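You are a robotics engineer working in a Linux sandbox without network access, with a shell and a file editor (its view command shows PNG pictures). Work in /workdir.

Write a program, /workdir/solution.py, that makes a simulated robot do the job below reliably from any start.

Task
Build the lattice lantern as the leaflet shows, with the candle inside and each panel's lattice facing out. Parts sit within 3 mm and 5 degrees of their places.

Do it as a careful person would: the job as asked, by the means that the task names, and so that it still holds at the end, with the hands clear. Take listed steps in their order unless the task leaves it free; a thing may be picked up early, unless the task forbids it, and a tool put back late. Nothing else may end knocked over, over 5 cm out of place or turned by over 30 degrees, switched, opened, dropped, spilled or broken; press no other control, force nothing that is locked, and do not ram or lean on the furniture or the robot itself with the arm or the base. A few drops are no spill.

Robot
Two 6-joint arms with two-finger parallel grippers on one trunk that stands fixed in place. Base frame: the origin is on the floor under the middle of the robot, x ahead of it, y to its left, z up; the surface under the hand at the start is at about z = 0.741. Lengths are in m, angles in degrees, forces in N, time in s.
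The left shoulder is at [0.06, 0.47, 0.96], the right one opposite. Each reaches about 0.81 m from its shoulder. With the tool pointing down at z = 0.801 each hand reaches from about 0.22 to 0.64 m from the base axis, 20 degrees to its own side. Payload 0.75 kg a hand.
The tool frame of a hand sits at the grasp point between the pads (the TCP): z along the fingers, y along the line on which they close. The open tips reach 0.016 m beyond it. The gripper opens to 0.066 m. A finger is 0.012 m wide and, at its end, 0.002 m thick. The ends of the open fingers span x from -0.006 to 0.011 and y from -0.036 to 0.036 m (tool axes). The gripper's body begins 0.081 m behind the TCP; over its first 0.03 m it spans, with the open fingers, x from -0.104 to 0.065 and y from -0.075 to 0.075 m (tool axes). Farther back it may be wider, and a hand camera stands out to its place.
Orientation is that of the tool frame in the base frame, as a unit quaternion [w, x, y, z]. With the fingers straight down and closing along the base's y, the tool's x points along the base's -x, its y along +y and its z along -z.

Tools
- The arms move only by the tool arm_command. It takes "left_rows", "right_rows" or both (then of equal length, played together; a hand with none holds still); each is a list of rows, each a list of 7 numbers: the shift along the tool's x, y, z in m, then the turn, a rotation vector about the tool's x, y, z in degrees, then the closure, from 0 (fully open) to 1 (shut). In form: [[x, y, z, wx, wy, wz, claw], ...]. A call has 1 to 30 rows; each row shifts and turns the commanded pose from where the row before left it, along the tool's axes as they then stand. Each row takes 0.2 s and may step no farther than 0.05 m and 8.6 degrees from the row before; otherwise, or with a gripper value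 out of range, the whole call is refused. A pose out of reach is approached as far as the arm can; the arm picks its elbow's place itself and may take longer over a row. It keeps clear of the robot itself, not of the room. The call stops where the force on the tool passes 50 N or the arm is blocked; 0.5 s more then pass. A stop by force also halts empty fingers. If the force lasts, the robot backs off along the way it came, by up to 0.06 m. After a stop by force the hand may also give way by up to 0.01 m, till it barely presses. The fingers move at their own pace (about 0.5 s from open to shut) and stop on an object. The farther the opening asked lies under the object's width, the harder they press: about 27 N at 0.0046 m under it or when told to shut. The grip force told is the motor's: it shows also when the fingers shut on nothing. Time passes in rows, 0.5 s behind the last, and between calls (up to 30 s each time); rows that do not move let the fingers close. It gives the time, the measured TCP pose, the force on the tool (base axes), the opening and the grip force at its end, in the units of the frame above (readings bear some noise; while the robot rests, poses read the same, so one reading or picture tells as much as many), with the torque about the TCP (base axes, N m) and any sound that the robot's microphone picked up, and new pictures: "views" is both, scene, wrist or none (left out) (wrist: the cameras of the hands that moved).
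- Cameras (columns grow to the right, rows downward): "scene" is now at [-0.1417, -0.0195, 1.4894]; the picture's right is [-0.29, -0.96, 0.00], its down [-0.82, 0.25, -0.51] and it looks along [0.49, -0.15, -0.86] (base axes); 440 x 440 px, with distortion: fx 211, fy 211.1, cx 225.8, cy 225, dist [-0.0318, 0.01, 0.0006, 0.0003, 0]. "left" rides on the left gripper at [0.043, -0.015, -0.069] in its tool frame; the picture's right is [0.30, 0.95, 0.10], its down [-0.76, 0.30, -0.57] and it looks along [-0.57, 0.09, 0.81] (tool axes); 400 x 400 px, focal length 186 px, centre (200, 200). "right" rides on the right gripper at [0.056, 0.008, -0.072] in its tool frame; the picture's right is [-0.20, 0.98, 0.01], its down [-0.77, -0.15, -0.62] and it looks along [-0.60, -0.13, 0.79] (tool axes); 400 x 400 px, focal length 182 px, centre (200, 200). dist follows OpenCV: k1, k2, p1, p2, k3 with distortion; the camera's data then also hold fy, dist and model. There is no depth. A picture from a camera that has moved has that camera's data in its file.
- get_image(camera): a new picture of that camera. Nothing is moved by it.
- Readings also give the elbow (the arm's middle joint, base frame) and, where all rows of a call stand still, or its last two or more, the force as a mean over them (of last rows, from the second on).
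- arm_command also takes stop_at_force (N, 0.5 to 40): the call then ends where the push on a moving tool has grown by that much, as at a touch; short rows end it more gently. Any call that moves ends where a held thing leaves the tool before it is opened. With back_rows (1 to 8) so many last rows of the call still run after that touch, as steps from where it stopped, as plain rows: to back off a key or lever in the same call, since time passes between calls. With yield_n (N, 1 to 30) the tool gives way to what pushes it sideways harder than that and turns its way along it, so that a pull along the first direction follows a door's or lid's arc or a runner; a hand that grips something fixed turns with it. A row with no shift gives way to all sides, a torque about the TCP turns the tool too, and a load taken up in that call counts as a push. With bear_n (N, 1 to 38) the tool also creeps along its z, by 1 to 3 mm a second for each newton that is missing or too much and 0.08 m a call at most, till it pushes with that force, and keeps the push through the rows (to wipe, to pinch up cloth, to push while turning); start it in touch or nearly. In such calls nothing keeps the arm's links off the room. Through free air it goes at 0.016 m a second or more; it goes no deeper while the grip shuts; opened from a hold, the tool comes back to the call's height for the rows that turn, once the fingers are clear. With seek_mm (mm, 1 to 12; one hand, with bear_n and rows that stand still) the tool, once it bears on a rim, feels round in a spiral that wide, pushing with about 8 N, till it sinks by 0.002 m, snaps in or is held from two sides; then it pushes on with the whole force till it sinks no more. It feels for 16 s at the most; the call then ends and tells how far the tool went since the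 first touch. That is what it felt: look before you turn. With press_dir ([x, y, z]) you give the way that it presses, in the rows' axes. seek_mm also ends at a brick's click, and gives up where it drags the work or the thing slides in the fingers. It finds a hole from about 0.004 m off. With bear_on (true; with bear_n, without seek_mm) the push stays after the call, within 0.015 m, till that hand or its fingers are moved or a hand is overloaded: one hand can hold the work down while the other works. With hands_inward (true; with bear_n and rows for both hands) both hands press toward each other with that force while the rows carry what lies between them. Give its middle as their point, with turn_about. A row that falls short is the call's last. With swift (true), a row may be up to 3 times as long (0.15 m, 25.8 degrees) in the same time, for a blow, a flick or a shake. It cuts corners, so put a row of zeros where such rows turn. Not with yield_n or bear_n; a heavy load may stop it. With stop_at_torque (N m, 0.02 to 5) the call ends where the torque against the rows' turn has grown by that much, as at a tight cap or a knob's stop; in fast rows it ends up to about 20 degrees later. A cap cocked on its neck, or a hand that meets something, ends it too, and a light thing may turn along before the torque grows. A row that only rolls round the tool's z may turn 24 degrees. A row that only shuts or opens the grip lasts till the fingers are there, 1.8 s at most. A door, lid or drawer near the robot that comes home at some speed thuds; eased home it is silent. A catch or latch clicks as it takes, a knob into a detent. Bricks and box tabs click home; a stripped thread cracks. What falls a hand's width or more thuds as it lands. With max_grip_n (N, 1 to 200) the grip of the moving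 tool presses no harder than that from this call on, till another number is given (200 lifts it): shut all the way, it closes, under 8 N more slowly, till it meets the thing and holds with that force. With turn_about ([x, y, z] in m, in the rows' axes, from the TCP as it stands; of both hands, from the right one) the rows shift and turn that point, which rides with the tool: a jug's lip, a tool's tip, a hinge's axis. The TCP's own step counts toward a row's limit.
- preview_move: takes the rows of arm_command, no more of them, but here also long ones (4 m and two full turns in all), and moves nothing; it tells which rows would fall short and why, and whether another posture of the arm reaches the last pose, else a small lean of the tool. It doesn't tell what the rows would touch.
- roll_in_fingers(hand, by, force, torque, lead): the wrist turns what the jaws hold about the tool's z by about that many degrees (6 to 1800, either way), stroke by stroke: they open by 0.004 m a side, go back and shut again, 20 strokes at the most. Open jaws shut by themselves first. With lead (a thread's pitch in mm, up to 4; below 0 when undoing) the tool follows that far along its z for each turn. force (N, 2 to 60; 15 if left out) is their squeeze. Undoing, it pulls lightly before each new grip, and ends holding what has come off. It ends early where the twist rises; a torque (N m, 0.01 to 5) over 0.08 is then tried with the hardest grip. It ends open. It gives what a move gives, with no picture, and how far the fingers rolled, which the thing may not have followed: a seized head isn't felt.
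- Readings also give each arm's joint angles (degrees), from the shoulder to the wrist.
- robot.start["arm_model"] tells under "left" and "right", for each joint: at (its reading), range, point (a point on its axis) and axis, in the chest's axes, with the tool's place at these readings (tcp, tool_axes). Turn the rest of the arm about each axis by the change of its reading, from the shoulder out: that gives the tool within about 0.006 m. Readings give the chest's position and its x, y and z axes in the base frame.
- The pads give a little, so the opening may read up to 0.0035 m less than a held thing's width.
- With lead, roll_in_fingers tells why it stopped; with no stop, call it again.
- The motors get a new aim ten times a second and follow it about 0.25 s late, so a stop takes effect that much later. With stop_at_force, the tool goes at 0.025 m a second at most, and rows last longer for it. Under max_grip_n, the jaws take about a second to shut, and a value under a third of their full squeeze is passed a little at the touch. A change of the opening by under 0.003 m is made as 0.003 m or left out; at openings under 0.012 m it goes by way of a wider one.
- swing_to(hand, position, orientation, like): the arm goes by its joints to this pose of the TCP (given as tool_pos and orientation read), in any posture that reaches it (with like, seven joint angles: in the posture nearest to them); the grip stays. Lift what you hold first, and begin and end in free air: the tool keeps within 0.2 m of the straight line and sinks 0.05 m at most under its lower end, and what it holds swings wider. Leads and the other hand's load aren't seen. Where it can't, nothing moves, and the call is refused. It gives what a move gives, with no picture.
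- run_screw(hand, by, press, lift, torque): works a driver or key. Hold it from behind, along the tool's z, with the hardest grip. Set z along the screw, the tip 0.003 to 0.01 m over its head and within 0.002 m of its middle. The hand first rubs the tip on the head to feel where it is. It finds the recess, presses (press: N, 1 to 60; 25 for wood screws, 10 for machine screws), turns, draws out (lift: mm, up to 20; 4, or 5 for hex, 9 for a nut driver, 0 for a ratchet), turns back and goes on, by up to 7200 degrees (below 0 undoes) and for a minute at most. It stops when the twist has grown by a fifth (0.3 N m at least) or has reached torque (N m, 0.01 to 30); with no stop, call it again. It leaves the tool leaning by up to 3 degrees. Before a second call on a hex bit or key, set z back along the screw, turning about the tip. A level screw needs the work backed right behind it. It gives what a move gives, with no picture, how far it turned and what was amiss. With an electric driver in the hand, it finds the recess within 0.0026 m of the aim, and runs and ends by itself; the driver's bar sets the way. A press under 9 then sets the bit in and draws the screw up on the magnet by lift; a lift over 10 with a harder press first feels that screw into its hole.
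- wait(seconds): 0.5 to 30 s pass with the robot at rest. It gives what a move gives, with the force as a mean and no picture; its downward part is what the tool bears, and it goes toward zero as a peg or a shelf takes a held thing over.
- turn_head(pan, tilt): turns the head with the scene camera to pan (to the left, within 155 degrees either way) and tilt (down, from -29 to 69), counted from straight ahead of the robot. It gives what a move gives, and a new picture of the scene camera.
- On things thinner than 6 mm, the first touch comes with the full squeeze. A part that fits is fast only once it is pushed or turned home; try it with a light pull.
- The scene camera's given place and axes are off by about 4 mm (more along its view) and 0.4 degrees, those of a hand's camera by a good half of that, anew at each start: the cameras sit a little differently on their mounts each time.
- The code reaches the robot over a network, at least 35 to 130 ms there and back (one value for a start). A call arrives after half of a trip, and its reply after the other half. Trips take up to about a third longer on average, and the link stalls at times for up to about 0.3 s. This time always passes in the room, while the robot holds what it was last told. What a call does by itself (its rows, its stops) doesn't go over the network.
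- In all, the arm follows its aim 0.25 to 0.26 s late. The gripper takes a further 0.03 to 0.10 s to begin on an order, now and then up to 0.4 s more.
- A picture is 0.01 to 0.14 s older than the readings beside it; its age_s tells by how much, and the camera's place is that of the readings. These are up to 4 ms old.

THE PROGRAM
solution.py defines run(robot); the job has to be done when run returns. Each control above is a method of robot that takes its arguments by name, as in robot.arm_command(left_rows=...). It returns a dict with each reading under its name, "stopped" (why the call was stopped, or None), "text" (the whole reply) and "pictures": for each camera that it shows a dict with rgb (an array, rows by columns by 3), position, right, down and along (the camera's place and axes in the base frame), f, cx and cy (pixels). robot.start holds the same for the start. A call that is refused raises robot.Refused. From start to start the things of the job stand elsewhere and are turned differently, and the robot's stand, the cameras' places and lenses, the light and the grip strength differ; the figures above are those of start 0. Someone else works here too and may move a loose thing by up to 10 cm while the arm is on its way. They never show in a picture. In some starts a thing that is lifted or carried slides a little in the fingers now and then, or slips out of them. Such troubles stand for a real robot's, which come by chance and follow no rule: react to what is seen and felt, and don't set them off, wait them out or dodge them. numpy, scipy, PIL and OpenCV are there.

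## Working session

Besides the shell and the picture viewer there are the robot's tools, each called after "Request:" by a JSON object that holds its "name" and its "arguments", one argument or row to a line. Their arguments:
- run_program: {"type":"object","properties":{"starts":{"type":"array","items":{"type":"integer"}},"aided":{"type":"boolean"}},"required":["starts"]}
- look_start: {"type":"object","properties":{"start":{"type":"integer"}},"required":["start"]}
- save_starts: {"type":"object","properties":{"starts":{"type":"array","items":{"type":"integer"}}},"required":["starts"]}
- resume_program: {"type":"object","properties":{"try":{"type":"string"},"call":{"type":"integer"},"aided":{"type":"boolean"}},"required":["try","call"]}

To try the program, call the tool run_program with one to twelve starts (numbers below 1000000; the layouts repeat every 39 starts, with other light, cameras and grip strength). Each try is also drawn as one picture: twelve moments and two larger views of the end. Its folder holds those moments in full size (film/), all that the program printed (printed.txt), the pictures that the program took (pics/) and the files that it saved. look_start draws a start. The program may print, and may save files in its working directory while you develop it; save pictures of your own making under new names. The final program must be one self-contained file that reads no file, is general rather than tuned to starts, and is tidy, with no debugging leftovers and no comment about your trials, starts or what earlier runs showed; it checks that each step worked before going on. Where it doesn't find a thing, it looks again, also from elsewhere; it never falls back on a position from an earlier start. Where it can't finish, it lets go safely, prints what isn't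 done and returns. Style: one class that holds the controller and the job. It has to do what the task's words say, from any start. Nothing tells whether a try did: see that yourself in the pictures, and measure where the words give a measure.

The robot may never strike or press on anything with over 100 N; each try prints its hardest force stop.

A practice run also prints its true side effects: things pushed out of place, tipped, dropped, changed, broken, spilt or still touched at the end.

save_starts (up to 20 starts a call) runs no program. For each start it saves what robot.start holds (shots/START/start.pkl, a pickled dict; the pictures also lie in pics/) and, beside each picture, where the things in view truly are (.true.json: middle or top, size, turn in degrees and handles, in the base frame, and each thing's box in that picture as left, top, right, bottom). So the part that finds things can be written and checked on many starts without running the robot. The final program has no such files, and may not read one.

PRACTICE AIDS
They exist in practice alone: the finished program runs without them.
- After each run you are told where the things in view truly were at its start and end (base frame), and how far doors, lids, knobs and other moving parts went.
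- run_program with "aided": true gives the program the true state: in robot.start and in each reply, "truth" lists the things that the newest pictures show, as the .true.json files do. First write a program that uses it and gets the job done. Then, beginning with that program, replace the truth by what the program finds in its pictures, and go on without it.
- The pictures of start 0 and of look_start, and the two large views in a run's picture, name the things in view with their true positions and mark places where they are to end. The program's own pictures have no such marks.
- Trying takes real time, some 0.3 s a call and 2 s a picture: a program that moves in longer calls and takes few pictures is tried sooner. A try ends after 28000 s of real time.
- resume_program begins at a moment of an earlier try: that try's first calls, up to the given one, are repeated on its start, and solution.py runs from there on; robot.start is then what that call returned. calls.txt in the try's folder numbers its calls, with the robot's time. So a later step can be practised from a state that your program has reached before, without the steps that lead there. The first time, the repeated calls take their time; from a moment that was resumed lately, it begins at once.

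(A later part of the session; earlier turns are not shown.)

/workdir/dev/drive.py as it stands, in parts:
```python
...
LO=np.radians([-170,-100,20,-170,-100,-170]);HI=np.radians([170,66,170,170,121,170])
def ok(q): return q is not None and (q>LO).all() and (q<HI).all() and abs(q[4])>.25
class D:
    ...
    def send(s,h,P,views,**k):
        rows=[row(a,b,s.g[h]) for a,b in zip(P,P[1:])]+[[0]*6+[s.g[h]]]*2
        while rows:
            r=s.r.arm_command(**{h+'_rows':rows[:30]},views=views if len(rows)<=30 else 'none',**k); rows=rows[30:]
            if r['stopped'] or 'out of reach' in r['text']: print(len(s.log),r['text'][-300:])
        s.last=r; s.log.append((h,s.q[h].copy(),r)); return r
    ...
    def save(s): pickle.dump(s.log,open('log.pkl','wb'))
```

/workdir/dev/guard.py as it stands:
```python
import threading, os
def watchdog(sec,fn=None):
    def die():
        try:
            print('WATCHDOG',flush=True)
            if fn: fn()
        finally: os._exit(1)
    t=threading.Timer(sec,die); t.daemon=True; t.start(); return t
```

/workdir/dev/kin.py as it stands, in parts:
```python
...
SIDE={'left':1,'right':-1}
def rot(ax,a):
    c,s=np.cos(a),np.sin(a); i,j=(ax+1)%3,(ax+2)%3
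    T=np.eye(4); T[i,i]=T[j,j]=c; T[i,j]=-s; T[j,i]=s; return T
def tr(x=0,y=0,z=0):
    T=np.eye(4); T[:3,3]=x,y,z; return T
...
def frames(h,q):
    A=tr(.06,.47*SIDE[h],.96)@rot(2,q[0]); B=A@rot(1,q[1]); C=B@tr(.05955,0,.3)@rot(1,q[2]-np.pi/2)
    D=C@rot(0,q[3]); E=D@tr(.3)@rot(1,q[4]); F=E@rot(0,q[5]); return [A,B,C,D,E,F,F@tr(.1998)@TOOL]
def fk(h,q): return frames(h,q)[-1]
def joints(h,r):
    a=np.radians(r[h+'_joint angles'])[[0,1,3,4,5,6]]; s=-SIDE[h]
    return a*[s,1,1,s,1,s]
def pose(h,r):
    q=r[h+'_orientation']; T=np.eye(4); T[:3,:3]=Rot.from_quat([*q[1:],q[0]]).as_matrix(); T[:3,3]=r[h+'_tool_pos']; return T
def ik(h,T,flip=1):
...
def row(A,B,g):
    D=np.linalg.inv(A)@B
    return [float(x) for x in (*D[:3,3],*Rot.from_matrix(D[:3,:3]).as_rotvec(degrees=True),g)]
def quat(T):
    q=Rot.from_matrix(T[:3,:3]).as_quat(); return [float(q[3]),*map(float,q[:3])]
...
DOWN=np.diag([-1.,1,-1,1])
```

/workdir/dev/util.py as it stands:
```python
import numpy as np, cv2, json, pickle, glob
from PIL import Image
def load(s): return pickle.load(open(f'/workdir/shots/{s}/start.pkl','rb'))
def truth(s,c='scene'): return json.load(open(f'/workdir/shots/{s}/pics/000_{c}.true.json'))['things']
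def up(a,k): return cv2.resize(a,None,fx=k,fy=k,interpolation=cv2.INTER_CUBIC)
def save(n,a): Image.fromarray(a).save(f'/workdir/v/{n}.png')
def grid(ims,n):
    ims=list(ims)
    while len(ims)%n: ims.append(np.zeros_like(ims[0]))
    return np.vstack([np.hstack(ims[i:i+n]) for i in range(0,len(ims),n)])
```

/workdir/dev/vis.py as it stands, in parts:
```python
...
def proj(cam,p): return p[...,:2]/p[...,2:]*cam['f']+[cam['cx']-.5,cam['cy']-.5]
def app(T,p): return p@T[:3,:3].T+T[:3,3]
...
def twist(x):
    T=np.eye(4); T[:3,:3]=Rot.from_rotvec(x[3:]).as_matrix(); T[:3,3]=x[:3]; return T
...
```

```bash
cd /workdir/dev; cat > t4.py <<'E'
import os; os.environ['OMP_NUM_THREADS']='1'
from util import *
from vis import *
import sys,time
from scipy.optimize import least_squares
np.set_printoptions(precision=2,suppress=True,linewidth=200)
AX=[2,1,1,0,1,0]
def jac(h,q):
    F=frames(h,q); p=F[6][:3,3]
    return np.array([[*np.cross(f[:3,a],p-f[:3,3]),*f[:3,a]] for f,a in zip(F,AX)]).T
def grav(h,q):
    F=frames(h,q); M=[(1,.79,[.02,0,.226]),(2,.32,[.106,0,0]),(3,.41,[.25,0,0]),(4,.115,[.047,0,.01]),(5,.85,[.1,0,.015])]
    t=np.zeros(6)
    for k,m,c in M:
        c=app(F[k],np.array(c))
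        for j in range(k+1): t[j]+=np.cross(c-F[j][:3,3],[0,0,-9.81*m])@F[j][:3,AX[j]]
    return t
def log(D): return np.r_[D[:3,3],Rot.from_matrix(D[:3,:3]).as_rotvec()]
def adj(T):
    R,p=T[:3,:3],T[:3,3]; A=np.zeros((6,6)); A[:3,:3]=A[3:,3:]=R; A[:3,3:]=np.cross(p,R.T).T; return A
U=np.array([1000]*3+[57.3]*3)
def design(o,terms):
    J=jac(o.h,o.q); Rt=np.kron(np.eye(2),o.T[:3,:3].T); J=Rt@J; g=grav(o.h,o.q)
    sh=tr(.06,.47*SIDE[o.h],.96)
    F=frames(o.h,o.q)
    c={'mount':np.eye(6)/U,'off':J[:,1:5]/57.3,'base':adj(np.linalg.inv(o.T)@sh)/U,'grav':(J*g)[:,1:]/57.3,'gain':J*o.q/57.3,'err':J*(o.qc-o.q),'sgn':(J*np.tanh(g/.05))[:,3:]/57.3,
       'sin':np.c_[J*np.sin(o.q),J*np.cos(o.q)]/57.3,'sin2':np.c_[J*np.sin(2*o.q),J*np.cos(2*o.q)]/57.3,
       'len':np.array([np.r_[o.T[:3,:3].T@F[k][:3,a],0,0,0] for k,a in((1,2),(2,0))]).T/1000}
    return [c[t] for t in terms]
if __name__=='__main__':
  for run in ['006_start6','006_start8']:
    objs,s,out=pickle.load(open(run+'b.pkl','rb'))
    for h in SIDE:
        O=[o for o in out if o.h==h]; print(run,h)
        Y=np.array([log(np.linalg.inv(o.T)@o.C@np.linalg.inv(o.C0)@o.T) for o in O]); w=U*[1,1,1,4,4,4]
        for terms in [t.split(',') for t in sys.argv[1:]]:
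            D=[design(o,terms) for o in O]; A=np.array([np.hstack(d) for d in D]); Aw=(A*w[:,None]).reshape(-1,A.shape[2])
            x=np.linalg.solve(Aw.T@Aw+.01*np.eye(Aw.shape[1]),Aw.T@(Y*w).ravel()); r=(Y-A@x)*U
            print('  ',terms,r.std(0))
        for t,v in zip(terms,np.split(x,np.cumsum([d.shape[1] for d in D[0]]))): print('      ',t,v)
E
python3 t4.py mount,off,base mount,off,base,grav mount,off,base,gain mount,off,base,grav,sgn mount,off,base,grav,sgn,sin,sin2 mount,off,base,grav,sgn,err,len
```

```text
006_start6 left
   ['mount', 'off', 'base'] [0.23 0.31 0.33 0.04 0.05 0.03]
   ['mount', 'off', 'base', 'grav'] [0.23 0.3  0.29 0.05 0.05 0.03]
   ['mount', 'off', 'base', 'gain'] [0.22 0.22 0.23 0.05 0.05 0.03]
   ['mount', 'off', 'base', 'grav', 'sgn'] [0.22 0.29 0.29 0.05 0.05 0.03]
   ['mount', 'off', 'base', 'grav', 'sgn', 'sin', 'sin2'] [0.19 0.23 0.21 0.05 0.05 0.03]
   ['mount', 'off', 'base', 'grav', 'sgn', 'err', 'len'] [0.21 0.21 0.23 0.05 0.05 0.03]
       mount [ 1.54 -0.64  0.05 -0.11 -0.01  0.39]
       off [ 0.3  -0.3  -3.52  0.68]
       base [ 0.49  3.2   0.6  -0.06 -0.44  1.2 ]
       grav [ 0.02  0.04 -0.06 -0.07 -0.03]
       sgn [ 0.   -0.02 -0.  ]
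       err [-0.01 -0.    0.   -0.01 -0.    0.03]
       len [0.92 1.15]
006_start6 right
   ['mount', 'off', 'base'] [0.3  0.22 0.24 0.04 0.05 0.03]
   ['mount', 'off', 'base', 'grav'] [0.29 0.2  0.23 0.04 0.05 0.03]
   ['mount', 'off', 'base', 'gain'] [0.27 0.18 0.22 0.04 0.05 0.03]
   ['mount', 'off', 'base', 'grav', 'sgn'] [0.29 0.2  0.23 0.04 0.05 0.03]
   ['mount', 'off', 'base', 'grav', 'sgn', 'sin', 'sin2'] [0.25 0.17 0.21 0.04 0.04 0.03]
   ['mount', 'off', 'base', 'grav', 'sgn', 'err', 'len'] [0.26 0.17 0.22 0.04 0.04 0.03]
       mount [ 1.19  0.43 -2.5   0.02 -0.1  -0.65]
       off [ 0.58  0.22 -0.77 -0.08]
       base [-0.46 -1.02  0.93  0.02 -0.62  0.24]
       grav [ 0.01 -0.04 -0.04  0.06  0.29]
       sgn [ 0.   -0.    0.01]
       err [ 0.02 -0.    0.01  0.    0.02  0.01]
       len [0.29 1.07]
006_start8 left
   ['mount', 'off', 'base'] [0.77 0.91 0.83 0.15 0.07 0.15]
   ['mount', 'off', 'base', 'grav'] [0.76 0.89 0.8  0.15 0.07 0.15]
   ['mount', 'off', 'base', 'gain'] [0.77 0.89 0.82 0.15 0.07 0.15]
   ['mount', 'off', 'base', 'grav', 'sgn'] [0.76 0.89 0.8  0.15 0.07 0.15]
   ['mount', 'off', 'base', 'grav', 'sgn', 'sin', 'sin2'] [0.72 0.87 0.8  0.15 0.08 0.14]
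   ['mount', 'off', 'base', 'grav', 'sgn', 'err', 'len'] [0.73 0.88 0.79 0.15 0.07 0.15]
       mount [ 1.28 -1.66  0.01  0.11 -0.01  2.54]
       off [-0.73  1.01 -2.25 -2.32]
       base [-6.97  1.5   1.04  0.25  0.55  0.78]
       grav [-0.   -0.2  -0.59  0.05  2.98]
       sgn [ 0.06  0.02 -0.16]
       err [-0.01 -0.02  0.01 -0.13  0.02  0.04]
       len [ 0.27 -0.19]
006_start8 right
   ['mount', 'off', 'base'] [0.18 0.21 0.21 0.04 0.03 0.03]
   ['mount', 'off', 'base', 'grav'] [0.19 0.21 0.2  0.04 0.03 0.03]
   ['mount', 'off', 'base', 'gain'] [0.18 0.21 0.19 0.04 0.04 0.03]
   ['mount', 'off', 'base', 'grav', 'sgn'] [0.18 0.21 0.2  0.04 0.03 0.03]
   ['mount', 'off', 'base', 'grav', 'sgn', 'sin', 'sin2'] [0.17 0.2  0.18 0.03 0.03 0.03]
   ['mount', 'off', 'base', 'grav', 'sgn', 'err', 'len'] [0.18 0.21 0.19 0.04 0.03 0.03]
       mount [ 4.42 -0.74 -4.28  0.2   0.25  0.62]
       off [-0.52 -0.22 -2.63 -0.12]
       base [-1.69  1.62 -0.18 -0.25  0.55  0.76]
       grav [ 0.01 -0.   -0.01  0.07 -0.83]
       sgn [-0.01 -0.    0.06]
       err [-0.02 -0.   -0.   -0.02 -0.01  0.  ]
       len [0.22 0.53]
```

```bash
cd /workdir/dev; cat > t5.py <<'E'
from t4 import *
for run in ['006_start6','006_start8']:
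    objs,s,out=pickle.load(open(run+'b.pkl','rb'))
    for h in SIDE:
        O=[o for o in out if o.h==h]; print(run,h)
        E=np.degrees([o.qc-o.q for o in O])[1:]; dq=np.degrees(np.diff([o.q for o in O],axis=0)); G=np.array([grav(h,o.q) for o in O])[1:]
        tau=np.array([jac(h,o.q).T@np.r_[o.F,o.M] for o in O])[1:]
        for j in range(6):
            m=np.abs(dq[:,j])>1; sg=np.sign(dq[m,j]); g=G[m,j]
            A=np.c_[np.ones(m.sum()),sg,g,sg*abs(g)] if j in(1,2,4) else np.c_[np.ones(m.sum()),sg]
            x=np.linalg.lstsq(A,E[m,j],rcond=None)[0]; B=np.c_[E[:,j],np.ones(len(E)),G[:,j]]; k=np.linalg.lstsq(B,tau[:,j],rcond=None)[0]
            print('  ',j,x,'res %.2f'%(E[m,j]-A@x).std(),'g %.1f..%.1f'%(g.min(),g.max()),'kp %.0f'%(k[0]*57.3),k[1:],'%.2f'%(tau[:,j]-B@k).std())
E
python3 t5.py
```

```text
006_start6 left
   0 [-0.    0.16] res 0.13 g 0.0..0.0 kp -41 [0.15 0.  ] 0.73
   1 [-0.12  0.57 -0.16  0.06] res 0.21 g 3.1..10.1 kp -5 [-0.82  0.17] 1.05
   2 [ 1.87 -1.   -0.52  0.32] res 0.44 g 3.7..4.6 kp -141 [-9.98  2.24] 2.11
   3 [0.01 0.15] res 0.19 g -0.5..0.6 kp -5 [-0.02 -0.02] 0.26
   4 [ 0.08  0.21 -0.41 -0.2 ] res 0.22 g -0.1..0.5 kp 29 [0.12 1.35] 1.73
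   5 [-0.03  0.26] res 0.21 g -0.0..0.0 kp -4 [ 0.01 -0.05] 0.03
006_start6 right
   0 [-0.    0.21] res 0.13 g 0.0..0.0 kp -34 [-0.01  0.  ] 0.88
   1 [ 1.21  2.34 -0.38 -0.13] res 0.33 g 2.8..10.3 kp 10 [0.77 0.01] 0.95
   2 [ 1.61 -0.8  -0.29  0.24] res 0.64 g 3.6..4.7 kp -117 [-3.12  0.89] 2.41
   3 [0.   0.31] res 0.35 g -0.7..0.5 kp -6 [0.05 0.06] 0.29
   4 [-0.13  0.07 -0.64 -0.04] res 0.29 g -0.2..0.6 kp 53 [ 0.31 -0.35] 1.99
   5 [0.13 0.21] res 0.35 g -0.0..0.0 kp 1 [-0.   -0.16] 0.03
006_start8 left
   0 [0.04 0.2 ] res 0.10 g 0.0..0.0 kp -21 [0.1 0. ] 0.68
   1 [-0.15  0.6  -0.19  0.07] res 0.25 g 3.1..10.1 kp -6 [-0.59  0.13] 0.78
   2 [ 5.15 -2.04 -1.21  0.54] res 0.47 g 3.9..4.5 kp -89 [-8.77  2.13] 2.00
   3 [-0.09  0.22] res 0.20 g -0.5..0.6 kp 6 [0.   0.04] 0.21
   4 [-0.16  0.13  0.31 -0.05] res 0.23 g -0.2..0.4 kp -30 [-0.19  1.48] 1.62
   5 [-0.01  0.17] res 0.23 g -0.0..0.0 kp -3 [ 0.   -0.11] 0.04
006_start8 right
   0 [-0.03  0.23] res 0.11 g 0.0..0.0 kp -49 [-0.15  0.  ] 0.73
   1 [ 1.82  2.8  -0.45 -0.18] res 0.54 g 2.7..10.3 kp 1 [ 1.07 -0.07] 0.83
   2 [  9.73 -15.25  -2.11   3.53] res 0.96 g 3.9..4.6 kp -6 [ 2.65 -0.6 ] 2.28
   3 [0.27 0.2 ] res 0.34 g -0.7..0.5 kp -0 [0.03 0.01] 0.20
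   4 [-0.29  0.02 -0.54  0.03] res 0.56 g -0.1..0.6 kp -46 [ 0.12 -2.39] 1.73
   5 [-0.    0.19] res 0.49 g -0.0..0.0 kp -1 [-0.   -0.21] 0.03
```

```bash
cd /workdir/dev; cat > t5.py <<'E'
from t4 import *
run='006_start8'
objs,s,out=pickle.load(open(run+'b.pkl','rb'))
L=pickle.load(open(f'../runs/{run}/log.pkl','rb'))
print(set(l[:60] for h,q,r in L for l in r['text'].split('\n') if not l.startswith(('left_','right_','chest','head','clock','left joints','right joints'))))
h='right';O=[o for o in out if o.h==h]; ck=[r['clock'] for hh,q,r in L if hh==h]
for i,(a,o) in enumerate(zip(O,O[1:45])):
    print(i,round(ck[i+1]-ck[i],1),np.degrees(o.q-a.q).round().astype(int),np.degrees(o.qc-o.q).round(1),grav(h,o.q)[1].round(1))
E
python3 t5.py
```

```text
set()
0 3.8 [ -5 -38  31  -6   3  10] [-0.2 -1.5 -0.1 -0.   0.2  0.6] 2.7
1 11.0 [ 11  55 -64 -16  30 144] [ 0.2 -0.1 -1.   0.   0.   0.3] 8.7
2 6.5 [ -13    1    5   23    3 -147] [-0.1 -0.5 -0.1  0.5  0.  -0.2] 8.6
3 2.4 [  0 -12   9  -9  -4   9] [ 0.1 -2.7  0.2  0.1 -0.2  0.2] 7.6
4 9.3 [ 19  -7   5 -10 -15 203] [ 0.3 -2.5  0.2 -0.1 -0.5  0.4] 7.1
5 9.5 [ -24    4   -4   13   -5 -221] [-0.  -0.3 -0.8  0.3 -0.1  0. ] 7.7
6 6.2 [ 46  18 -20 -55  -9 -30] [ 0.4 -0.2 -0.6 -0.3 -0.3 -0.1] 9.5
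7 10.1 [ -4  -3   1  12  19 254] [-0.2 -2.8 -0.3  0.2  0.1  0.3] 9.0
8 1.1 [-1 -1 -2  2  2  0] [-0.1 -3.2 -0.   0.2 -0.2  0.2] 8.9
9 1.4 [-1  0  2  0 -1  0] [-0.  -0.5 -0.  -0.2  0.   0.1] 8.9
10 1.3 [ 2  1  1 -2 -2 -1] [ 0.2 -0.8  0.4 -0.1 -0.4 -0.1] 9.0
11 1.4 [-2  0 -2  2  4  1] [-0.3 -1.   0.1  0.1 -0.2  0.3] 9.0
12 4.9 [-20   6  -2  30  11 -66] [-0.1 -0.5 -0.5  0.3  0.2  0. ] 9.3
13 6.0 [ 20 -16  14 -23 -22  76] [ 0.2 -2.7  0.  -0.2 -0.2  0.2] 8.1
14 6.2 [  -9   17  -20    2   12 -113] [-0.2 -0.6 -0.4  0.   0.1  0. ] 9.7
15 8.3 [ -25  -10   30   41   -7 -122] [-0.4 -2.5 -0.1  0.5  0.1 -0. ] 8.3
16 8.6 [ 24  15 -56 -36  34  88] [ 0.1 -2.3  2.9 -0.2 -1.7 -0.1] 9.8
17 5.6 [  6  -4  23  -4 -15 106] [ 0.3 -3.7  1.2  0.  -0.6  0.6] 9.5
18 6.0 [  -5   -9   18   -8  -24 -108] [-0.3 -3.6  1.4  0.1 -1.1 -0.2] 9.1
19 8.3 [-19 -38  52  36 -19 -74] [-0.2 -2.6  0.9  0.5 -0.3 -0.2] 4.7
20 15.8 [ 38  54 -81 -53  48 200] [ 0.1 -1.2  0.8  0.1 -0.4  0.5] 9.9
21 1.4 [-1  1 -1  0  1  2] [-0.2 -0.9  0.6 -0.1  0.2  0.3] 10.0
22 1.3 [ 3  0  2  0  0 -3] [ 0.1 -1.7  0.7 -0.1 -0.2 -0. ] 10.0
23 1.4 [-1 -1  0 -1 -3  0] [-0.4 -2.9 -0.6 -0.3  0.3 -0.1] 10.0
24 1.1 [-1  0 -1  0  0  1] [-0.4 -0.9  0.  -0.1 -0.1  0.1] 10.0
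25 8.5 [ -19  -15   23   24  -23 -131] [-0.1 -3.4  0.6  0.1 -0.4 -0.3] 9.3
26 8.5 [-18 -22  34  37 -10 120] [-0.3 -3.   1.   0.7 -0.3 -0.1] 6.8
27 3.8 [  5  -9  13 -18 -25  25] [-0.1 -2.6  0.5  0.6 -0.2 -0.3] 5.9
28 3.1 [ 25   0  -6 -20  17  -8] [ 0.2 -1.3  0.2  0.1 -0.3  0. ] 5.8
29 10.9 [   1   -2   13  -18  -28 -260] [-0.1 -2.6  0.4  1.3 -0.3 -1.6] 5.5
30 10.7 [ 13  17 -23 -26  20 210] [ 0.2 -0.8  0.  -0.6 -0.3  0.8] 7.6
31 12.2 [ -49  -28   41   85  -22 -134] [-0.5 -1.9  0.3  1.3 -0.1 -1.3] 4.1
32 8.5 [ 24  39 -73 -42  58  -1] [ 0.1 -1.1  0.5  0.3 -0.3  0.1] 8.7
33 4.5 [-19 -14  29  30 -12  12] [-0.4 -2.9  0.8  0.8 -0.4 -0.2] 7.2
34 1.2 [ 0 -1  2  1  1  0] [-0.  -2.7  0.2  0.3  0.5  0.2] 7.0
35 1.1 [ 0  0 -2  0 -2  0] [ 0.1 -2.  -0.3  0.6 -0.2  0.1] 7.1
36 1.2 [ 0  0 -1  1  1  0] [-0.3 -1.7 -0.   0.5  0.2 -0.1] 7.1
37 1.1 [ 0  0  1 -2  0  0] [ 0.2 -2.7  0.8  0.4 -0.4 -0.1] 7.1
38 5.6 [-21  24 -41   4  16 -47] [-0.3 -0.6 -0.3  0.7  0.1 -0.2] 9.4
39 4.9 [ 33  -9  12 -29 -15  32] [ 0.1 -3.5  0.9  0.2 -0.7  0.4] 8.9
40 8.2 [ 32  25 -44 -39  25 -68] [ 0.3 -3.9  5.9 -0.3 -2.8  1.5] 10.3
41 5.6 [-24 -26  44  29 -28 -10] [-0.3 -3.8  1.7  0.5 -1.2 -0.2] 8.7
42 8.1 [ 15  -7   9 -15  11 170] [ 0.2 -3.2  0.8 -0.1  0.   0.4] 8.1
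43 10.1 [-27 -21  48  49 -56  94] [-0.2 -2.4  0.6  0.6 -0.6  0.3] 5.5
```

```bash
cd /workdir/dev; cat >> kin.py <<'E'
AX=[2,1,1,0,1,0]
def jac(h,q):
    F=frames(h,q); p=F[6][:3,3]
    return np.array([[*np.cross(f[:3,a],p-f[:3,3]),*f[:3,a]] for f,a in zip(F,AX)]).T
def readq(h,r):
    q=joints(h,r); T=pose(h,r); A=fk(h,q); e=np.r_[T[:3,3]-A[:3,3],Rot.from_matrix(T[:3,:3]@A[:3,:3].T).as_rotvec()]
    w=np.array([8,8,8,1,1,1.]); J=jac(h,q)*w[:,None]
    return q+np.linalg.solve(J.T@J+np.eye(6),J.T@(e*w))
E
cat > ../solution.py <<'E'
import os; os.environ['OMP_NUM_THREADS']='1'
import sys; sys.path.insert(0,'/workdir/dev')
from drive import *
from guard import watchdog
np.set_printoptions(precision=2,suppress=True,linewidth=200)
def run(robot):
    watchdog(900); rng=np.random.default_rng(0); log=[]; f=open('out.txt','w')
    B=np.radians([0,-1.5,-.35,0,-.05,0]); Dd=np.radians([.18,1.2,.45,.2,.2,.18])
    h='left'
    T=tr(.45,.1*SIDE[h],.98)@rot(2,-.3)@rot(1,-.4)@DOWN
    for name,n,amp,ff in [('ff1',1,0,1),('ff4',4,0,1),('ff12',12,0,1),('d1',10,1,0),('d1.5',10,1.5,0),('d2',10,2,0),('d3',10,3,0),('d4',10,4,0),('d3long',24,3,0),('ffd',10,-1,.5),('ffd2',10,-2,.5)]:
        r=robot.swing_to(hand=h,position=list(T[:3,3]),orientation=quat(T)); q0=ik(h,T); qc=q0.copy(); q=readq(h,r); E=[];X=[]
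        for i in range(20):
            G=tr(*rng.normal(0,.003,3))@T; g=ik(h,G); sg=np.clip((g-q)/np.radians(.1),-1,1)
            Q=[qc]
            for k in range(1,n+1):
                if amp>0: Q.append(q+(g-q)*min(1,2*k/n)+B+Dd*amp*(-1)**k*(1-.8*k/n))
                elif amp<0: Q.append(q+(g-q)*min(1,2*k/n)+B+np.radians([0,.9,.2,0,0,0])*sg+np.radians([.2,.4,.4,.3,.3,.2])*amp*(-1)**k*(1-.6*k/n))
                else: Q.append(q+(g-q)*k/n+B+Dd*sg)
            if amp>0: Q.append(g+B)
            if amp<0: Q.append(g+B+np.radians([0,.9,.2,0,0,0])*sg)
            P=[fk(h,x) for x in Q]; qc=Q[-1]
            r=robot.arm_command(**{h+'_rows':[row(a,b,0) for a,b in zip(P,P[1:])]+[[0]*7]}); q1=readq(h,r)
            log.append((name,q,g,Q,q1,r)); q=q1
            if i: E.append(np.degrees(q-g)); X.append(((fk(h,q)-G)@[0,0,.08,1])[:3]*1000)
        print(name,np.mean(E,0),np.std(E,0),np.std(X,0),file=f,flush=True)
    pickle.dump(log,open('log.pkl','wb'))
E
```

```text
(no output)
```

Request:
{"name": "run_program", "arguments": {
  "starts": [6,8],
  "aided": true
}}

```text
start 6: the program crashed; ended at 249 s after 107 calls; force stops 0; side effects: none; picture: runs/007_start6/film.png
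truly, at the start (base frame, m): lantern base middle [0.458, 0.054, 0.758], turned -73.0 degrees; grooved post middle [0.467, 0.309, 0.83], turned 74.0 degrees; grooved post middle [0.534, 0.291, 0.83], turned -16.0 degrees; grooved post middle [0.448, 0.242, 0.83], turned -92.0 degrees; grooved post middle [0.515, 0.223, 0.83], turned -92.0 degrees; lattice panel middle [0.419, -0.139, 0.811], turned 74.0 degrees; lattice panel middle [0.473, -0.154, 0.811], turned 74.0 degrees; lattice panel middle [0.527, -0.17, 0.811], turned 74.0 degrees; lattice panel middle [0.58, -0.185, 0.811], turned 74.0 degrees; battery candle middle [0.3, -0.039, 0.766], turned 69.0 degrees; top rail middle [0.469, -0.287, 0.754], turned 8.0 degrees; top rail middle [0.322, 0.308, 0.754], turned -95.0 degrees; dark handle bar middle [0.386, 0.279, 0.758], turned -86.0 degrees; panel holder middle [0.5, -0.162, 0.761], turned -106.0 degrees; post holder middle [0.491, 0.266, 0.761], turned -106.0 degrees
truly, at the end (base frame, m): lantern base middle [0.458, 0.054, 0.758], turned -73.0 degrees; grooved post middle [0.467, 0.309, 0.83], turned 74.0 degrees; grooved post middle [0.534, 0.291, 0.83], turned -16.0 degrees; grooved post middle [0.448, 0.242, 0.83], turned -92.0 degrees; grooved post middle [0.515, 0.223, 0.83], turned -92.0 degrees; lattice panel middle [0.419, -0.139, 0.811], turned 74.0 degrees; lattice panel middle [0.473, -0.154, 0.811], turned 74.0 degrees; lattice panel middle [0.527, -0.17, 0.811], turned 74.0 degrees; lattice panel middle [0.58, -0.185, 0.811], turned 74.0 degrees; battery candle middle [0.3, -0.039, 0.766], turned 69.0 degrees; top rail middle [0.469, -0.287, 0.754], turned 8.0 degrees; top rail middle [0.322, 0.308, 0.754], turned -95.0 degrees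; dark handle bar middle [0.386, 0.279, 0.758], turned -86.0 degrees; post holder middle [0.491, 0.266, 0.761], turned -106.0 degrees; panel holder middle [0.5, -0.162, 0.761], turned -106.0 degrees; leaflet middle [0.784, 0.087, 0.88], turned -98.0 degrees
Traceback (most recent call last):
  File "solution.py", line 23, in run
    r=robot.arm_command(**{h+'_rows':[row(a,b,0) for a,b in zip(P,P[1:])]+[[0]*7]}); q1=readq(h,r)
Refused: row 2 steps farther than a row can; nothing moved

start 8: the program crashed; ended at 236 s after 107 calls; force stops 0; side effects: none; picture: runs/007_start8/film.png
truly, at the start (base frame, m): lantern base middle [0.451, 0.053, 0.748], turned 143.0 degrees; grooved post middle [0.498, 0.237, 0.815], turned -11.0 degrees; grooved post middle [0.564, 0.236, 0.815], turned 167.0 degrees; grooved post middle [0.497, 0.171, 0.815], turned -78.0 degrees; grooved post middle [0.563, 0.171, 0.815], turned 103.0 degrees; lattice panel middle [0.332, -0.102, 0.798], turned 79.0 degrees; lattice panel middle [0.383, -0.113, 0.798], turned 79.0 degrees; lattice panel middle [0.435, -0.123, 0.798], turned 79.0 degrees; lattice panel middle [0.486, -0.133, 0.798], turned 79.0 degrees; battery candle middle [0.304, 0.091, 0.755], turned -67.0 degrees; top rail middle [0.46, -0.271, 0.744], turned -5.0 degrees; top rail middle [0.405, 0.375, 0.744], turned 102.0 degrees; dark handle bar middle [0.319, 0.297, 0.748], turned 83.0 degrees; panel holder middle [0.409, -0.118, 0.751], turned -101.0 degrees; post holder middle [0.53, 0.204, 0.751], turned -91.0 degrees; leaflet middle [0.778, 0.151, 0.879], turned -87.0 degrees
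truly, at the end (base frame, m): lantern base middle [0.451, 0.053, 0.748], turned 143.0 degrees; grooved post middle [0.498, 0.237, 0.815], turned -11.0 degrees; grooved post middle [0.564, 0.236, 0.815], turned 167.0 degrees; grooved post middle [0.497, 0.171, 0.815], turned -78.0 degrees; grooved post middle [0.563, 0.171, 0.815], turned 103.0 degrees; lattice panel middle [0.332, -0.102, 0.798], turned 79.0 degrees; lattice panel middle [0.383, -0.113, 0.798], turned 79.0 degrees; lattice panel middle [0.435, -0.123, 0.798], turned 79.0 degrees; lattice panel middle [0.486, -0.133, 0.798], turned 79.0 degrees; battery candle middle [0.304, 0.091, 0.755], turned -67.0 degrees; top rail middle [0.46, -0.271, 0.744], turned -5.0 degrees; top rail middle [0.405, 0.375, 0.744], turned 102.0 degrees; dark handle bar middle [0.319, 0.297, 0.748], turned 83.0 degrees; post holder middle [0.53, 0.204, 0.751], turned -91.0 degrees; panel holder middle [0.409, -0.118, 0.751], turned -101.0 degrees; leaflet middle [0.778, 0.151, 0.879], turned -87.0 degrees
Traceback (most recent call last):
  File "solution.py", line 23, in run
    r=robot.arm_command(**{h+'_rows':[row(a,b,0) for a,b in zip(P,P[1:])]+[[0]*7]}); q1=readq(h,r)
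Refused: row 2 steps farther than a row can; nothing moved
```

```bash
cd /workdir/runs; cat 007*/out.txt
```

```text
ff1 [ 0.03 -0.18  0.21 -0.06 -0.05  0.05] [0.07 0.14 0.27 0.17 0.19 0.23] [0.7  0.92 1.95]
ff4 [ 0.03 -0.17  0.21 -0.07 -0.06  0.02] [0.08 0.12 0.21 0.17 0.24 0.23] [0.53 0.55 1.34]
ff12 [ 0.   -0.08  0.15  0.01 -0.03  0.04] [0.09 0.14 0.24 0.16 0.31 0.16] [0.56 0.55 1.25]
d1 [-0.03 -0.19  0.15 -0.02  0.03 -0.08] [0.09 0.68 0.25 0.13 0.17 0.15] [0.9  0.91 5.52]
d1.5 [ 0.   -0.34  0.32 -0.04 -0.12 -0.07] [0.08 0.59 0.29 0.11 0.12 0.2 ] [0.9  0.81 4.94]
ff1 [-0.02 -0.12  0.14 -0.04 -0.02  0.03] [0.09 0.16 0.34 0.15 0.3  0.21] [0.82 0.77 1.6 ]
ff4 [ 0.04 -0.1   0.02 -0.12  0.07  0.07] [0.08 0.15 0.36 0.17 0.31 0.15] [0.65 0.59 0.74]
ff12 [-0.04 -0.29  0.3  -0.01  0.09  0.04] [0.1  0.17 0.31 0.15 0.26 0.2 ] [0.7  0.83 0.83]
d1 [ 0.02 -0.    0.11 -0.02 -0.01 -0.07] [0.07 0.7  0.27 0.13 0.13 0.14] [0.98 0.74 6.43]
d1.5 [-0.02 -0.4   0.24  0.06 -0.04 -0.11] [0.11 0.52 0.27 0.11 0.25 0.14] [0.82 1.24 5.56]
```

```bash
cd /workdir/dev; cat > t6.py <<'E'
from t4 import *
def stand(h): return tr(.06,.47*SIDE[h],.96)
def ctool(h,c,q): return stand(h)@twist(np.r_[c[:5],0])@np.linalg.inv(stand(h))@fk(h,q+c[5:11])
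def cik(h,c,T):
    q=ik(h,np.linalg.inv(stand(h)@twist(np.r_[c[:5],0])@np.linalg.inv(stand(h)))@T)
    return None if q is None else q-c[5:11]
if __name__=='__main__':
  for run in ['006_start6','006_start8']:
    objs,s,out=pickle.load(open(run+'b.pkl','rb')); cal={}
    L=pickle.load(open(f'../runs/{run}/log.pkl','rb'))
    for h in SIDE:
        O=[o for o in out if o.h==h]; Q=[readq(h,r) for hh,q,r in L if hh==h and h in r['pictures']]; M=np.linalg.inv(fk(h,Q[0]))@O[0].C0
        print('given mount scatter',np.std([log(np.linalg.inv(fk(h,q)@M)@o.C0)*U for o,q in zip(O,Q)],0))
        f=lambda c:np.array([log(np.linalg.inv(ctool(h,c,q)@M@twist(c[11:]))@o.C)*U*[1,1,1,4,4,4] for o,q in zip(O,Q)]).ravel()
        c=least_squares(f,np.zeros(17),loss='cauchy',f_scale=.5).x; print(c[:3]*1000,np.degrees(c[3:11]),c[11:]*U,np.median(np.abs(f(c).reshape(-1,6)),0)*1.48)
        cal[h]=(c,M@twist(c[11:]))
    pickle.dump((objs,s,cal),open(run+'c.pkl','wb'))
E
python3 t6.py
cat > ../solution.py <<'E'
import os; os.environ['OMP_NUM_THREADS']='1'
import sys; sys.path.insert(0,'/workdir/dev')
from drive import *
from t6 import ctool,cik
from guard import watchdog
np.set_printoptions(precision=2,suppress=True,linewidth=200)
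def run(robot):
    d=D(robot); watchdog(900,d.save)
    try: body(robot,d)
    finally: d.save()
def body(robot,d):
    objs,s,cal=pickle.load(open('/workdir/dev/006_start6c.pkl','rb'))
    B=np.radians([0,-1.4,-.45,0,-.05,0]); Dd=np.radians([.18,1.2,.45,.2,.2,.18])
    def go(h,T,n=8,views='none'):
        g=cik(h,cal[h][0],T); assert ok(g),(h,T,g)
        q=readq(h,d.last); sg=np.clip((g-q)/np.radians(.1),-1,1); n=max(n,int(np.degrees(np.abs(g-q).sum())/5))
        Q=[d.q[h]]+[q+(g-q)*k/n+B+Dd*sg for k in range(1,n+1)]; d.q[h]=Q[-1]
        return d.send(h,[fk(h,x) for x in Q],views)
    def grip(h,g):
        d.g[h]=g; r=d.send(h,[np.eye(4)]*4,'wrist'); print(h,g,r[h+'_width'],r[h+'_grasp_force'])
    def both(tag):
        r=robot.arm_command(left_rows=[[0]*6+[d.g['left']]],right_rows=[[0]*6+[d.g['right']]],views='wrist'); d.log.append((tag,None,r))
    d.last=robot.wait(seconds=.5)
    def eye(h,p,z,dist=.13):
        a=np.arctan2(p[1]-.47*SIDE[h],p[0]-.06); go(h,tr(p[0],p[1],z)@rot(2,a)@tr(-dist)@rot(1,-.9)@DOWN); return a
    a=eye('right',(.36,.07),1.07,.17)
    for k in (90,135,180,225,270):
        go('left',tr(.36,.07,.98)@rot(2,a-np.radians(k))@DOWN); both('grip')
    for g in (.25,.5,.75,1): grip('left',g)
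    both('grip'); go('left',tr(.36,.07,.98)@rot(2,a-np.pi)@DOWN); both('grip'); grip('left',.3)
    def show(h,o,G,tag,z,lift=.12):
        oh='left' if h=='right' else 'right'; T=o.T@G
        Tu=T.copy(); Tu[2,3]=max(T[2,3]+lift,.99)
        go(h,Tu); go(h,tr(z=.04)@T); go(h,T,12); go(h,T,4); grip(h,1); go(h,tr(z=.03)@T,8); go(h,Tu,12,'wrist')
        p=(.33,.05*SIDE[h]); a=eye(oh,p,z,.09)
        for k in (90,135):
            go(h,tr(*p,1.0)@rot(2,a-SIDE[h]*np.radians(k))@DOWN); both(tag)
        eye(oh,p,z,.2)
        return T,Tu
    hb=[o for o in objs if o.name=='dark handle bar'][0]
    T,Tu=show('left',hb,tr(z=.008)@DOWN,'bar',.99)
    go('left',Tu); go('left',tr(z=.04)@T); go('left',T); grip('left',.3); go('left',Tu)
    show('left',[o for o in objs if o.name=='grooved post'][2],tr(z=.04)@DOWN,'post',.91)
    go('left',tr(.3,.2,1.06)@rot(2,-.8)@rot(1,-.5)@DOWN); grip('right',.5)
    o=[o for o in objs if o.name=='lattice panel'][0]; T=o.T@tr(z=.045)@DOWN
    go('right',tr(z=.13)@T);go('right',tr(z=.04)@T); go('right',T,12); grip('right',1); go('right',tr(z=.03)@T); go('right',tr(z=.13)@T,12,'wrist')
    go('left',tr(.3,-.06,.93)@rot(2,-1.15)@tr(-.17)@rot(1,-.6)@DOWN)
    for k in (25,70,115):
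        go('right',tr(.3,-.06,1.0)@rot(2,np.radians(k))@DOWN); both('panel')
E
```

```text
given mount scatter [0.13 0.15 0.15 0.1  0.08 0.05]
[1.07 2.15 1.43] [-0.07 -0.38  1.22  0.53 -0.14 -3.55  0.64 -0.23] [ 0.11 -0.93 -1.3  -0.16 -0.28  0.64] [0.33 0.31 0.16 0.17 0.16 0.16]
given mount scatter [0.14 0.12 0.16 0.08 0.06 0.06]
[0.5  0.16 0.73] [ 0.03 -0.56  0.25  0.68  0.06 -0.73 -0.08 -0.92] [ 0.25  0.89 -3.85 -0.13 -0.03  0.25] [0.26 0.27 0.17 0.23 0.15 0.13]
given mount scatter [0.14 0.12 0.14 0.05 0.05 0.03]
[-7.24  1.31  3.07] [-0.04  0.37  0.8  -0.42  0.31 -2.32 -2.34  1.73] [ 0.12 -2.22  0.47 -0.02 -0.7   0.69] [0.28 0.23 0.21 0.19 0.16 0.18]
given mount scatter [0.12 0.13 0.13 0.04 0.04 0.05]
[-1.35  2.39  0.04] [-0.21  0.59  0.74 -0.44 -0.18 -2.65 -0.11  1.01] [-1.39 -0.22 -6.2   0.17  0.02 -0.52] [0.22 0.15 0.12 0.14 0.15 0.16]
```

Request:
{"name": "run_program", "arguments": {
  "starts": [6],
  "aided": true
}}

```text
start 6: the program crashed; ended at 73 s after 30 calls; force stops 0; side effects: lantern handle is still touched; picture: runs/008_start6/film.png
truly, at the start (base frame, m): lantern base middle [0.458, 0.054, 0.758], turned -73.0 degrees; grooved post middle [0.467, 0.309, 0.83], turned 74.0 degrees; grooved post middle [0.534, 0.291, 0.83], turned -16.0 degrees; grooved post middle [0.448, 0.242, 0.83], turned -92.0 degrees; grooved post middle [0.515, 0.223, 0.83], turned -92.0 degrees; lattice panel middle [0.419, -0.139, 0.811], turned 74.0 degrees; lattice panel middle [0.473, -0.154, 0.811], turned 74.0 degrees; lattice panel middle [0.527, -0.17, 0.811], turned 74.0 degrees; lattice panel middle [0.58, -0.185, 0.811], turned 74.0 degrees; battery candle middle [0.3, -0.039, 0.766], turned 69.0 degrees; top rail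 middle [0.469, -0.287, 0.754], turned 8.0 degrees; top rail middle [0.322, 0.308, 0.754], turned -95.0 degrees; dark handle bar middle [0.386, 0.279, 0.758], turned -86.0 degrees; panel holder middle [0.5, -0.162, 0.761], turned -106.0 degrees; post holder middle [0.491, 0.266, 0.761], turned -106.0 degrees
truly, at the end (base frame, m): lantern base middle [0.458, 0.054, 0.758], turned -73.0 degrees; grooved post middle [0.467, 0.309, 0.83], turned 74.0 degrees; grooved post middle [0.534, 0.291, 0.83], turned -16.0 degrees; grooved post middle [0.448, 0.242, 0.83], turned -92.0 degrees; grooved post middle [0.515, 0.223, 0.83], turned -92.0 degrees; lattice panel middle [0.419, -0.139, 0.811], turned 74.0 degrees; lattice panel middle [0.473, -0.154, 0.811], turned 74.0 degrees; lattice panel middle [0.527, -0.17, 0.811], turned 74.0 degrees; lattice panel middle [0.58, -0.185, 0.811], turned 74.0 degrees; battery candle middle [0.3, -0.039, 0.766], turned 69.0 degrees; top rail middle [0.469, -0.287, 0.754], turned 8.0 degrees; top rail middle [0.322, 0.308, 0.754], turned -95.0 degrees; dark handle bar middle [0.386, 0.28, 0.984], turned -86.0 degrees; post holder middle [0.491, 0.266, 0.761], turned -106.0 degrees; panel holder middle [0.5, -0.162, 0.761], turned -106.0 degrees
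truly, parts that move: display tray left wall turns from 90 (shut) to 0 (open) degrees: -0 at the start, -0 to -0 on the way, -0 at the end
left 0.25 0.0502 0.2
left 0.5 0.033 0.0
left 0.75 0.0172 0.2
left 1 0.0 18.0
left 0.3 0.0459 0.1
left 1 0.0109 22.3
Traceback (most recent call last):
  File "solution.py", line 9, in run
    try: body(robot,d)
         ~~~~^^^^^^^^^
  File "solution.py", line 41, in body
    T,Tu=show('left',hb,tr(z=.008)@DOWN,'bar',.99)
         ~~~~^^^^^^^^^^^^^^^^^^^^^^^^^^^^^^^^^^^^^
  File "solution.py", line 35, in show
    p=(.33,.05*SIDE[h]); a=eye(oh,p,z,.09)
                           ~~~^^^^^^^^^^^^
  File "solution.py", line 25, in eye
    a=np.arctan2(p[1]-.47*SIDE[h],p[0]-.06); go(h,tr(p[0],p[1],z)@rot(2,a)@tr(-dist)@rot(1,-.9)@DOWN); return a
                                             ~~^^^^^^^^^^^^^^^^^^^^^^^^^^^^^^^^^^^^^^^^^^^^^^^^^^^^^^
  File "solution.py", line 15, in go
    g=cik(h,cal[h][0],T); assert ok(g),(h,T,g)
                                 ~~^^^
AssertionError: ('right', array([[-0.29, -0.89,  0.36,  0.29],
       [-0.55,  0.46,  0.7 , -0.03],
       [-0.78,  0.  , -0.62,  0.99],
       [ 0.  ,  0.  ,  0.  ,  1.  ]]), array([ 1.08,  0.05,  2.01,  0.06,  0.18, -0.02]))
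```

```bash
cd /workdir; sed -i 's/@tr(-dist)@rot(1,-.9)@DOWN/@tr(-dist)@rot(1,-.9 if z>1.05 else -.75)@DOWN/; s/eye(oh,p,z,.2)$/eye(oh,p,1.04,.17)/' solution.py; sed -i 's/abs(q\[4\])>.25/abs(q[4])>.03/' dev/drive.py
```

```text
(no output)
```

Request:
{"name": "run_program", "arguments": {
  "starts": [6],
  "aided": true
}}

```text
start 6: the program ran to its end; ended at 200 s after 74 calls; force stops 0; side effects: lantern post2 is still touched; lantern panel0 is still touched; picture: runs/009_start6/film.png
truly, at the start (base frame, m): lantern base middle [0.458, 0.054, 0.758], turned -73.0 degrees; grooved post middle [0.467, 0.309, 0.83], turned 74.0 degrees; grooved post middle [0.534, 0.291, 0.83], turned -16.0 degrees; grooved post middle [0.448, 0.242, 0.83], turned -92.0 degrees; grooved post middle [0.515, 0.223, 0.83], turned -92.0 degrees; lattice panel middle [0.419, -0.139, 0.811], turned 74.0 degrees; lattice panel middle [0.473, -0.154, 0.811], turned 74.0 degrees; lattice panel middle [0.527, -0.17, 0.811], turned 74.0 degrees; lattice panel middle [0.58, -0.185, 0.811], turned 74.0 degrees; battery candle middle [0.3, -0.039, 0.766], turned 69.0 degrees; top rail middle [0.469, -0.287, 0.754], turned 8.0 degrees; top rail middle [0.322, 0.308, 0.754], turned -95.0 degrees; dark handle bar middle [0.386, 0.279, 0.758], turned -86.0 degrees; panel holder middle [0.5, -0.162, 0.761], turned -106.0 degrees; post holder middle [0.491, 0.266, 0.761], turned -106.0 degrees
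truly, at the end (base frame, m): lantern base middle [0.458, 0.054, 0.758], turned -73.0 degrees; grooved post middle [0.467, 0.309, 0.83], turned 74.0 degrees; grooved post middle [0.534, 0.291, 0.83], turned -15.0 degrees; grooved post middle [0.237, 0.076, 0.897], turned -67.0 degrees; grooved post middle [0.516, 0.223, 0.83], turned -92.0 degrees; lattice panel middle [0.3, -0.061, 0.953], turned 114.0 degrees; lattice panel middle [0.473, -0.154, 0.811], turned 74.0 degrees; lattice panel middle [0.527, -0.17, 0.811], turned 74.0 degrees; lattice panel middle [0.58, -0.185, 0.811], turned 74.0 degrees; battery candle middle [0.3, -0.039, 0.766], turned 69.0 degrees; top rail middle [0.469, -0.287, 0.754], turned 8.0 degrees; top rail middle [0.322, 0.308, 0.754], turned -95.0 degrees; dark handle bar middle [0.388, 0.28, 0.758], turned -87.0 degrees; panel holder middle [0.5, -0.162, 0.761], turned -106.0 degrees; post holder middle [0.491, 0.266, 0.761], turned -105.0 degrees
truly, parts that move: display tray left wall turns from 90 (shut) to 0 (open) degrees: -0 at the start, -0 to -0 on the way, -0 at the end
left 0.25 0.0502 0.1
left 0.5 0.033 0.1
left 0.75 0.0172 0.2
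left 1 0.0 18.0
left 0.3 0.0459 0.0
left 1 0.0112 23.2
left 0.3 0.0462 0.2
left 1 0.0191 23.1
right 0.5 0.033 0.0
right 1 0.005 22.9
```

```bash
cd /workdir/dev; cat > t7.py <<'E'
from t6 import *
objs,s,cal=pickle.load(open('006_start6c.pkl','rb'))
L=pickle.load(open('../runs/009_start6/log.pkl','rb'))
def tool(h,r): return ctool(h,cal[h][0],readq(h,r))
def rect(r,h,T,a,b,ra,rb,k,step=10):
    cam=r['pictures'][h]; M=np.linalg.inv(tool(h,r)@cal[h][1])@T
    A,Bb=np.meshgrid(np.arange(*ra,1/k),np.arange(*rb,1/k)); P=np.zeros(A.shape+(3,)); P[...,a]=A/1000; P[...,b]=Bb/1000
    im=cv2.remap(cam['rgb'],proj(cam,app(M,P)).astype(np.float32),None,cv2.INTER_CUBIC); im=(255*(im/255.)**.6).astype(np.uint8); g=im.copy()
    for v in range(ra[0],ra[1],step): x=int((v-ra[0])*k); g[:,x]=(255,255,0); cv2.putText(im,str(v),(x,10),0,.35,(255,0,0)); cv2.putText(g,str(v),(x,10),0,.35,(255,0,0))
    for v in range(rb[0],rb[1],step): y=int((v-rb[0])*k); g[y]=(255,255,0); cv2.putText(im,str(v),(0,y),0,.35,(255,0,0)); cv2.putText(g,str(v),(0,y),0,.35,(255,0,0))
    return (im*.7+g*.3).astype(np.uint8)
if __name__=='__main__':
    G=[r for t,q,r in L if t=='grip']
    save('a',grid([rect(G[0],'right',tool('left',G[0]),0,2,(-140,100),(-200,40),2.6,20),rect(G[2],'right',tool('left',G[2]),1,2,(-120,120),(-200,40),2.6,20),rect(G[5],'right',tool('left',G[5]),0,2,(-60,60),(-90,30),5.2),rect(G[6],'right',tool('left',G[6]),1,2,(-60,60),(-90,30),5.2)],2))
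    b=[r for t,q,r in L if t=='bar']; p=[r for t,q,r in L if t=='post']; n=[r for t,q,r in L if t=='panel']
    save('b',grid([up(x['pictures'][h]['rgb'][::-1,::-1],1.2) for x,h in[(b[0],'left'),(b[0],'right'),(p[0],'left'),(p[1],'right'),(n[0],'right'),(n[0],'left'),(n[1],'left'),(n[2],'left')]],4))
E
python3 t7.py
```

```text
(no output)
```

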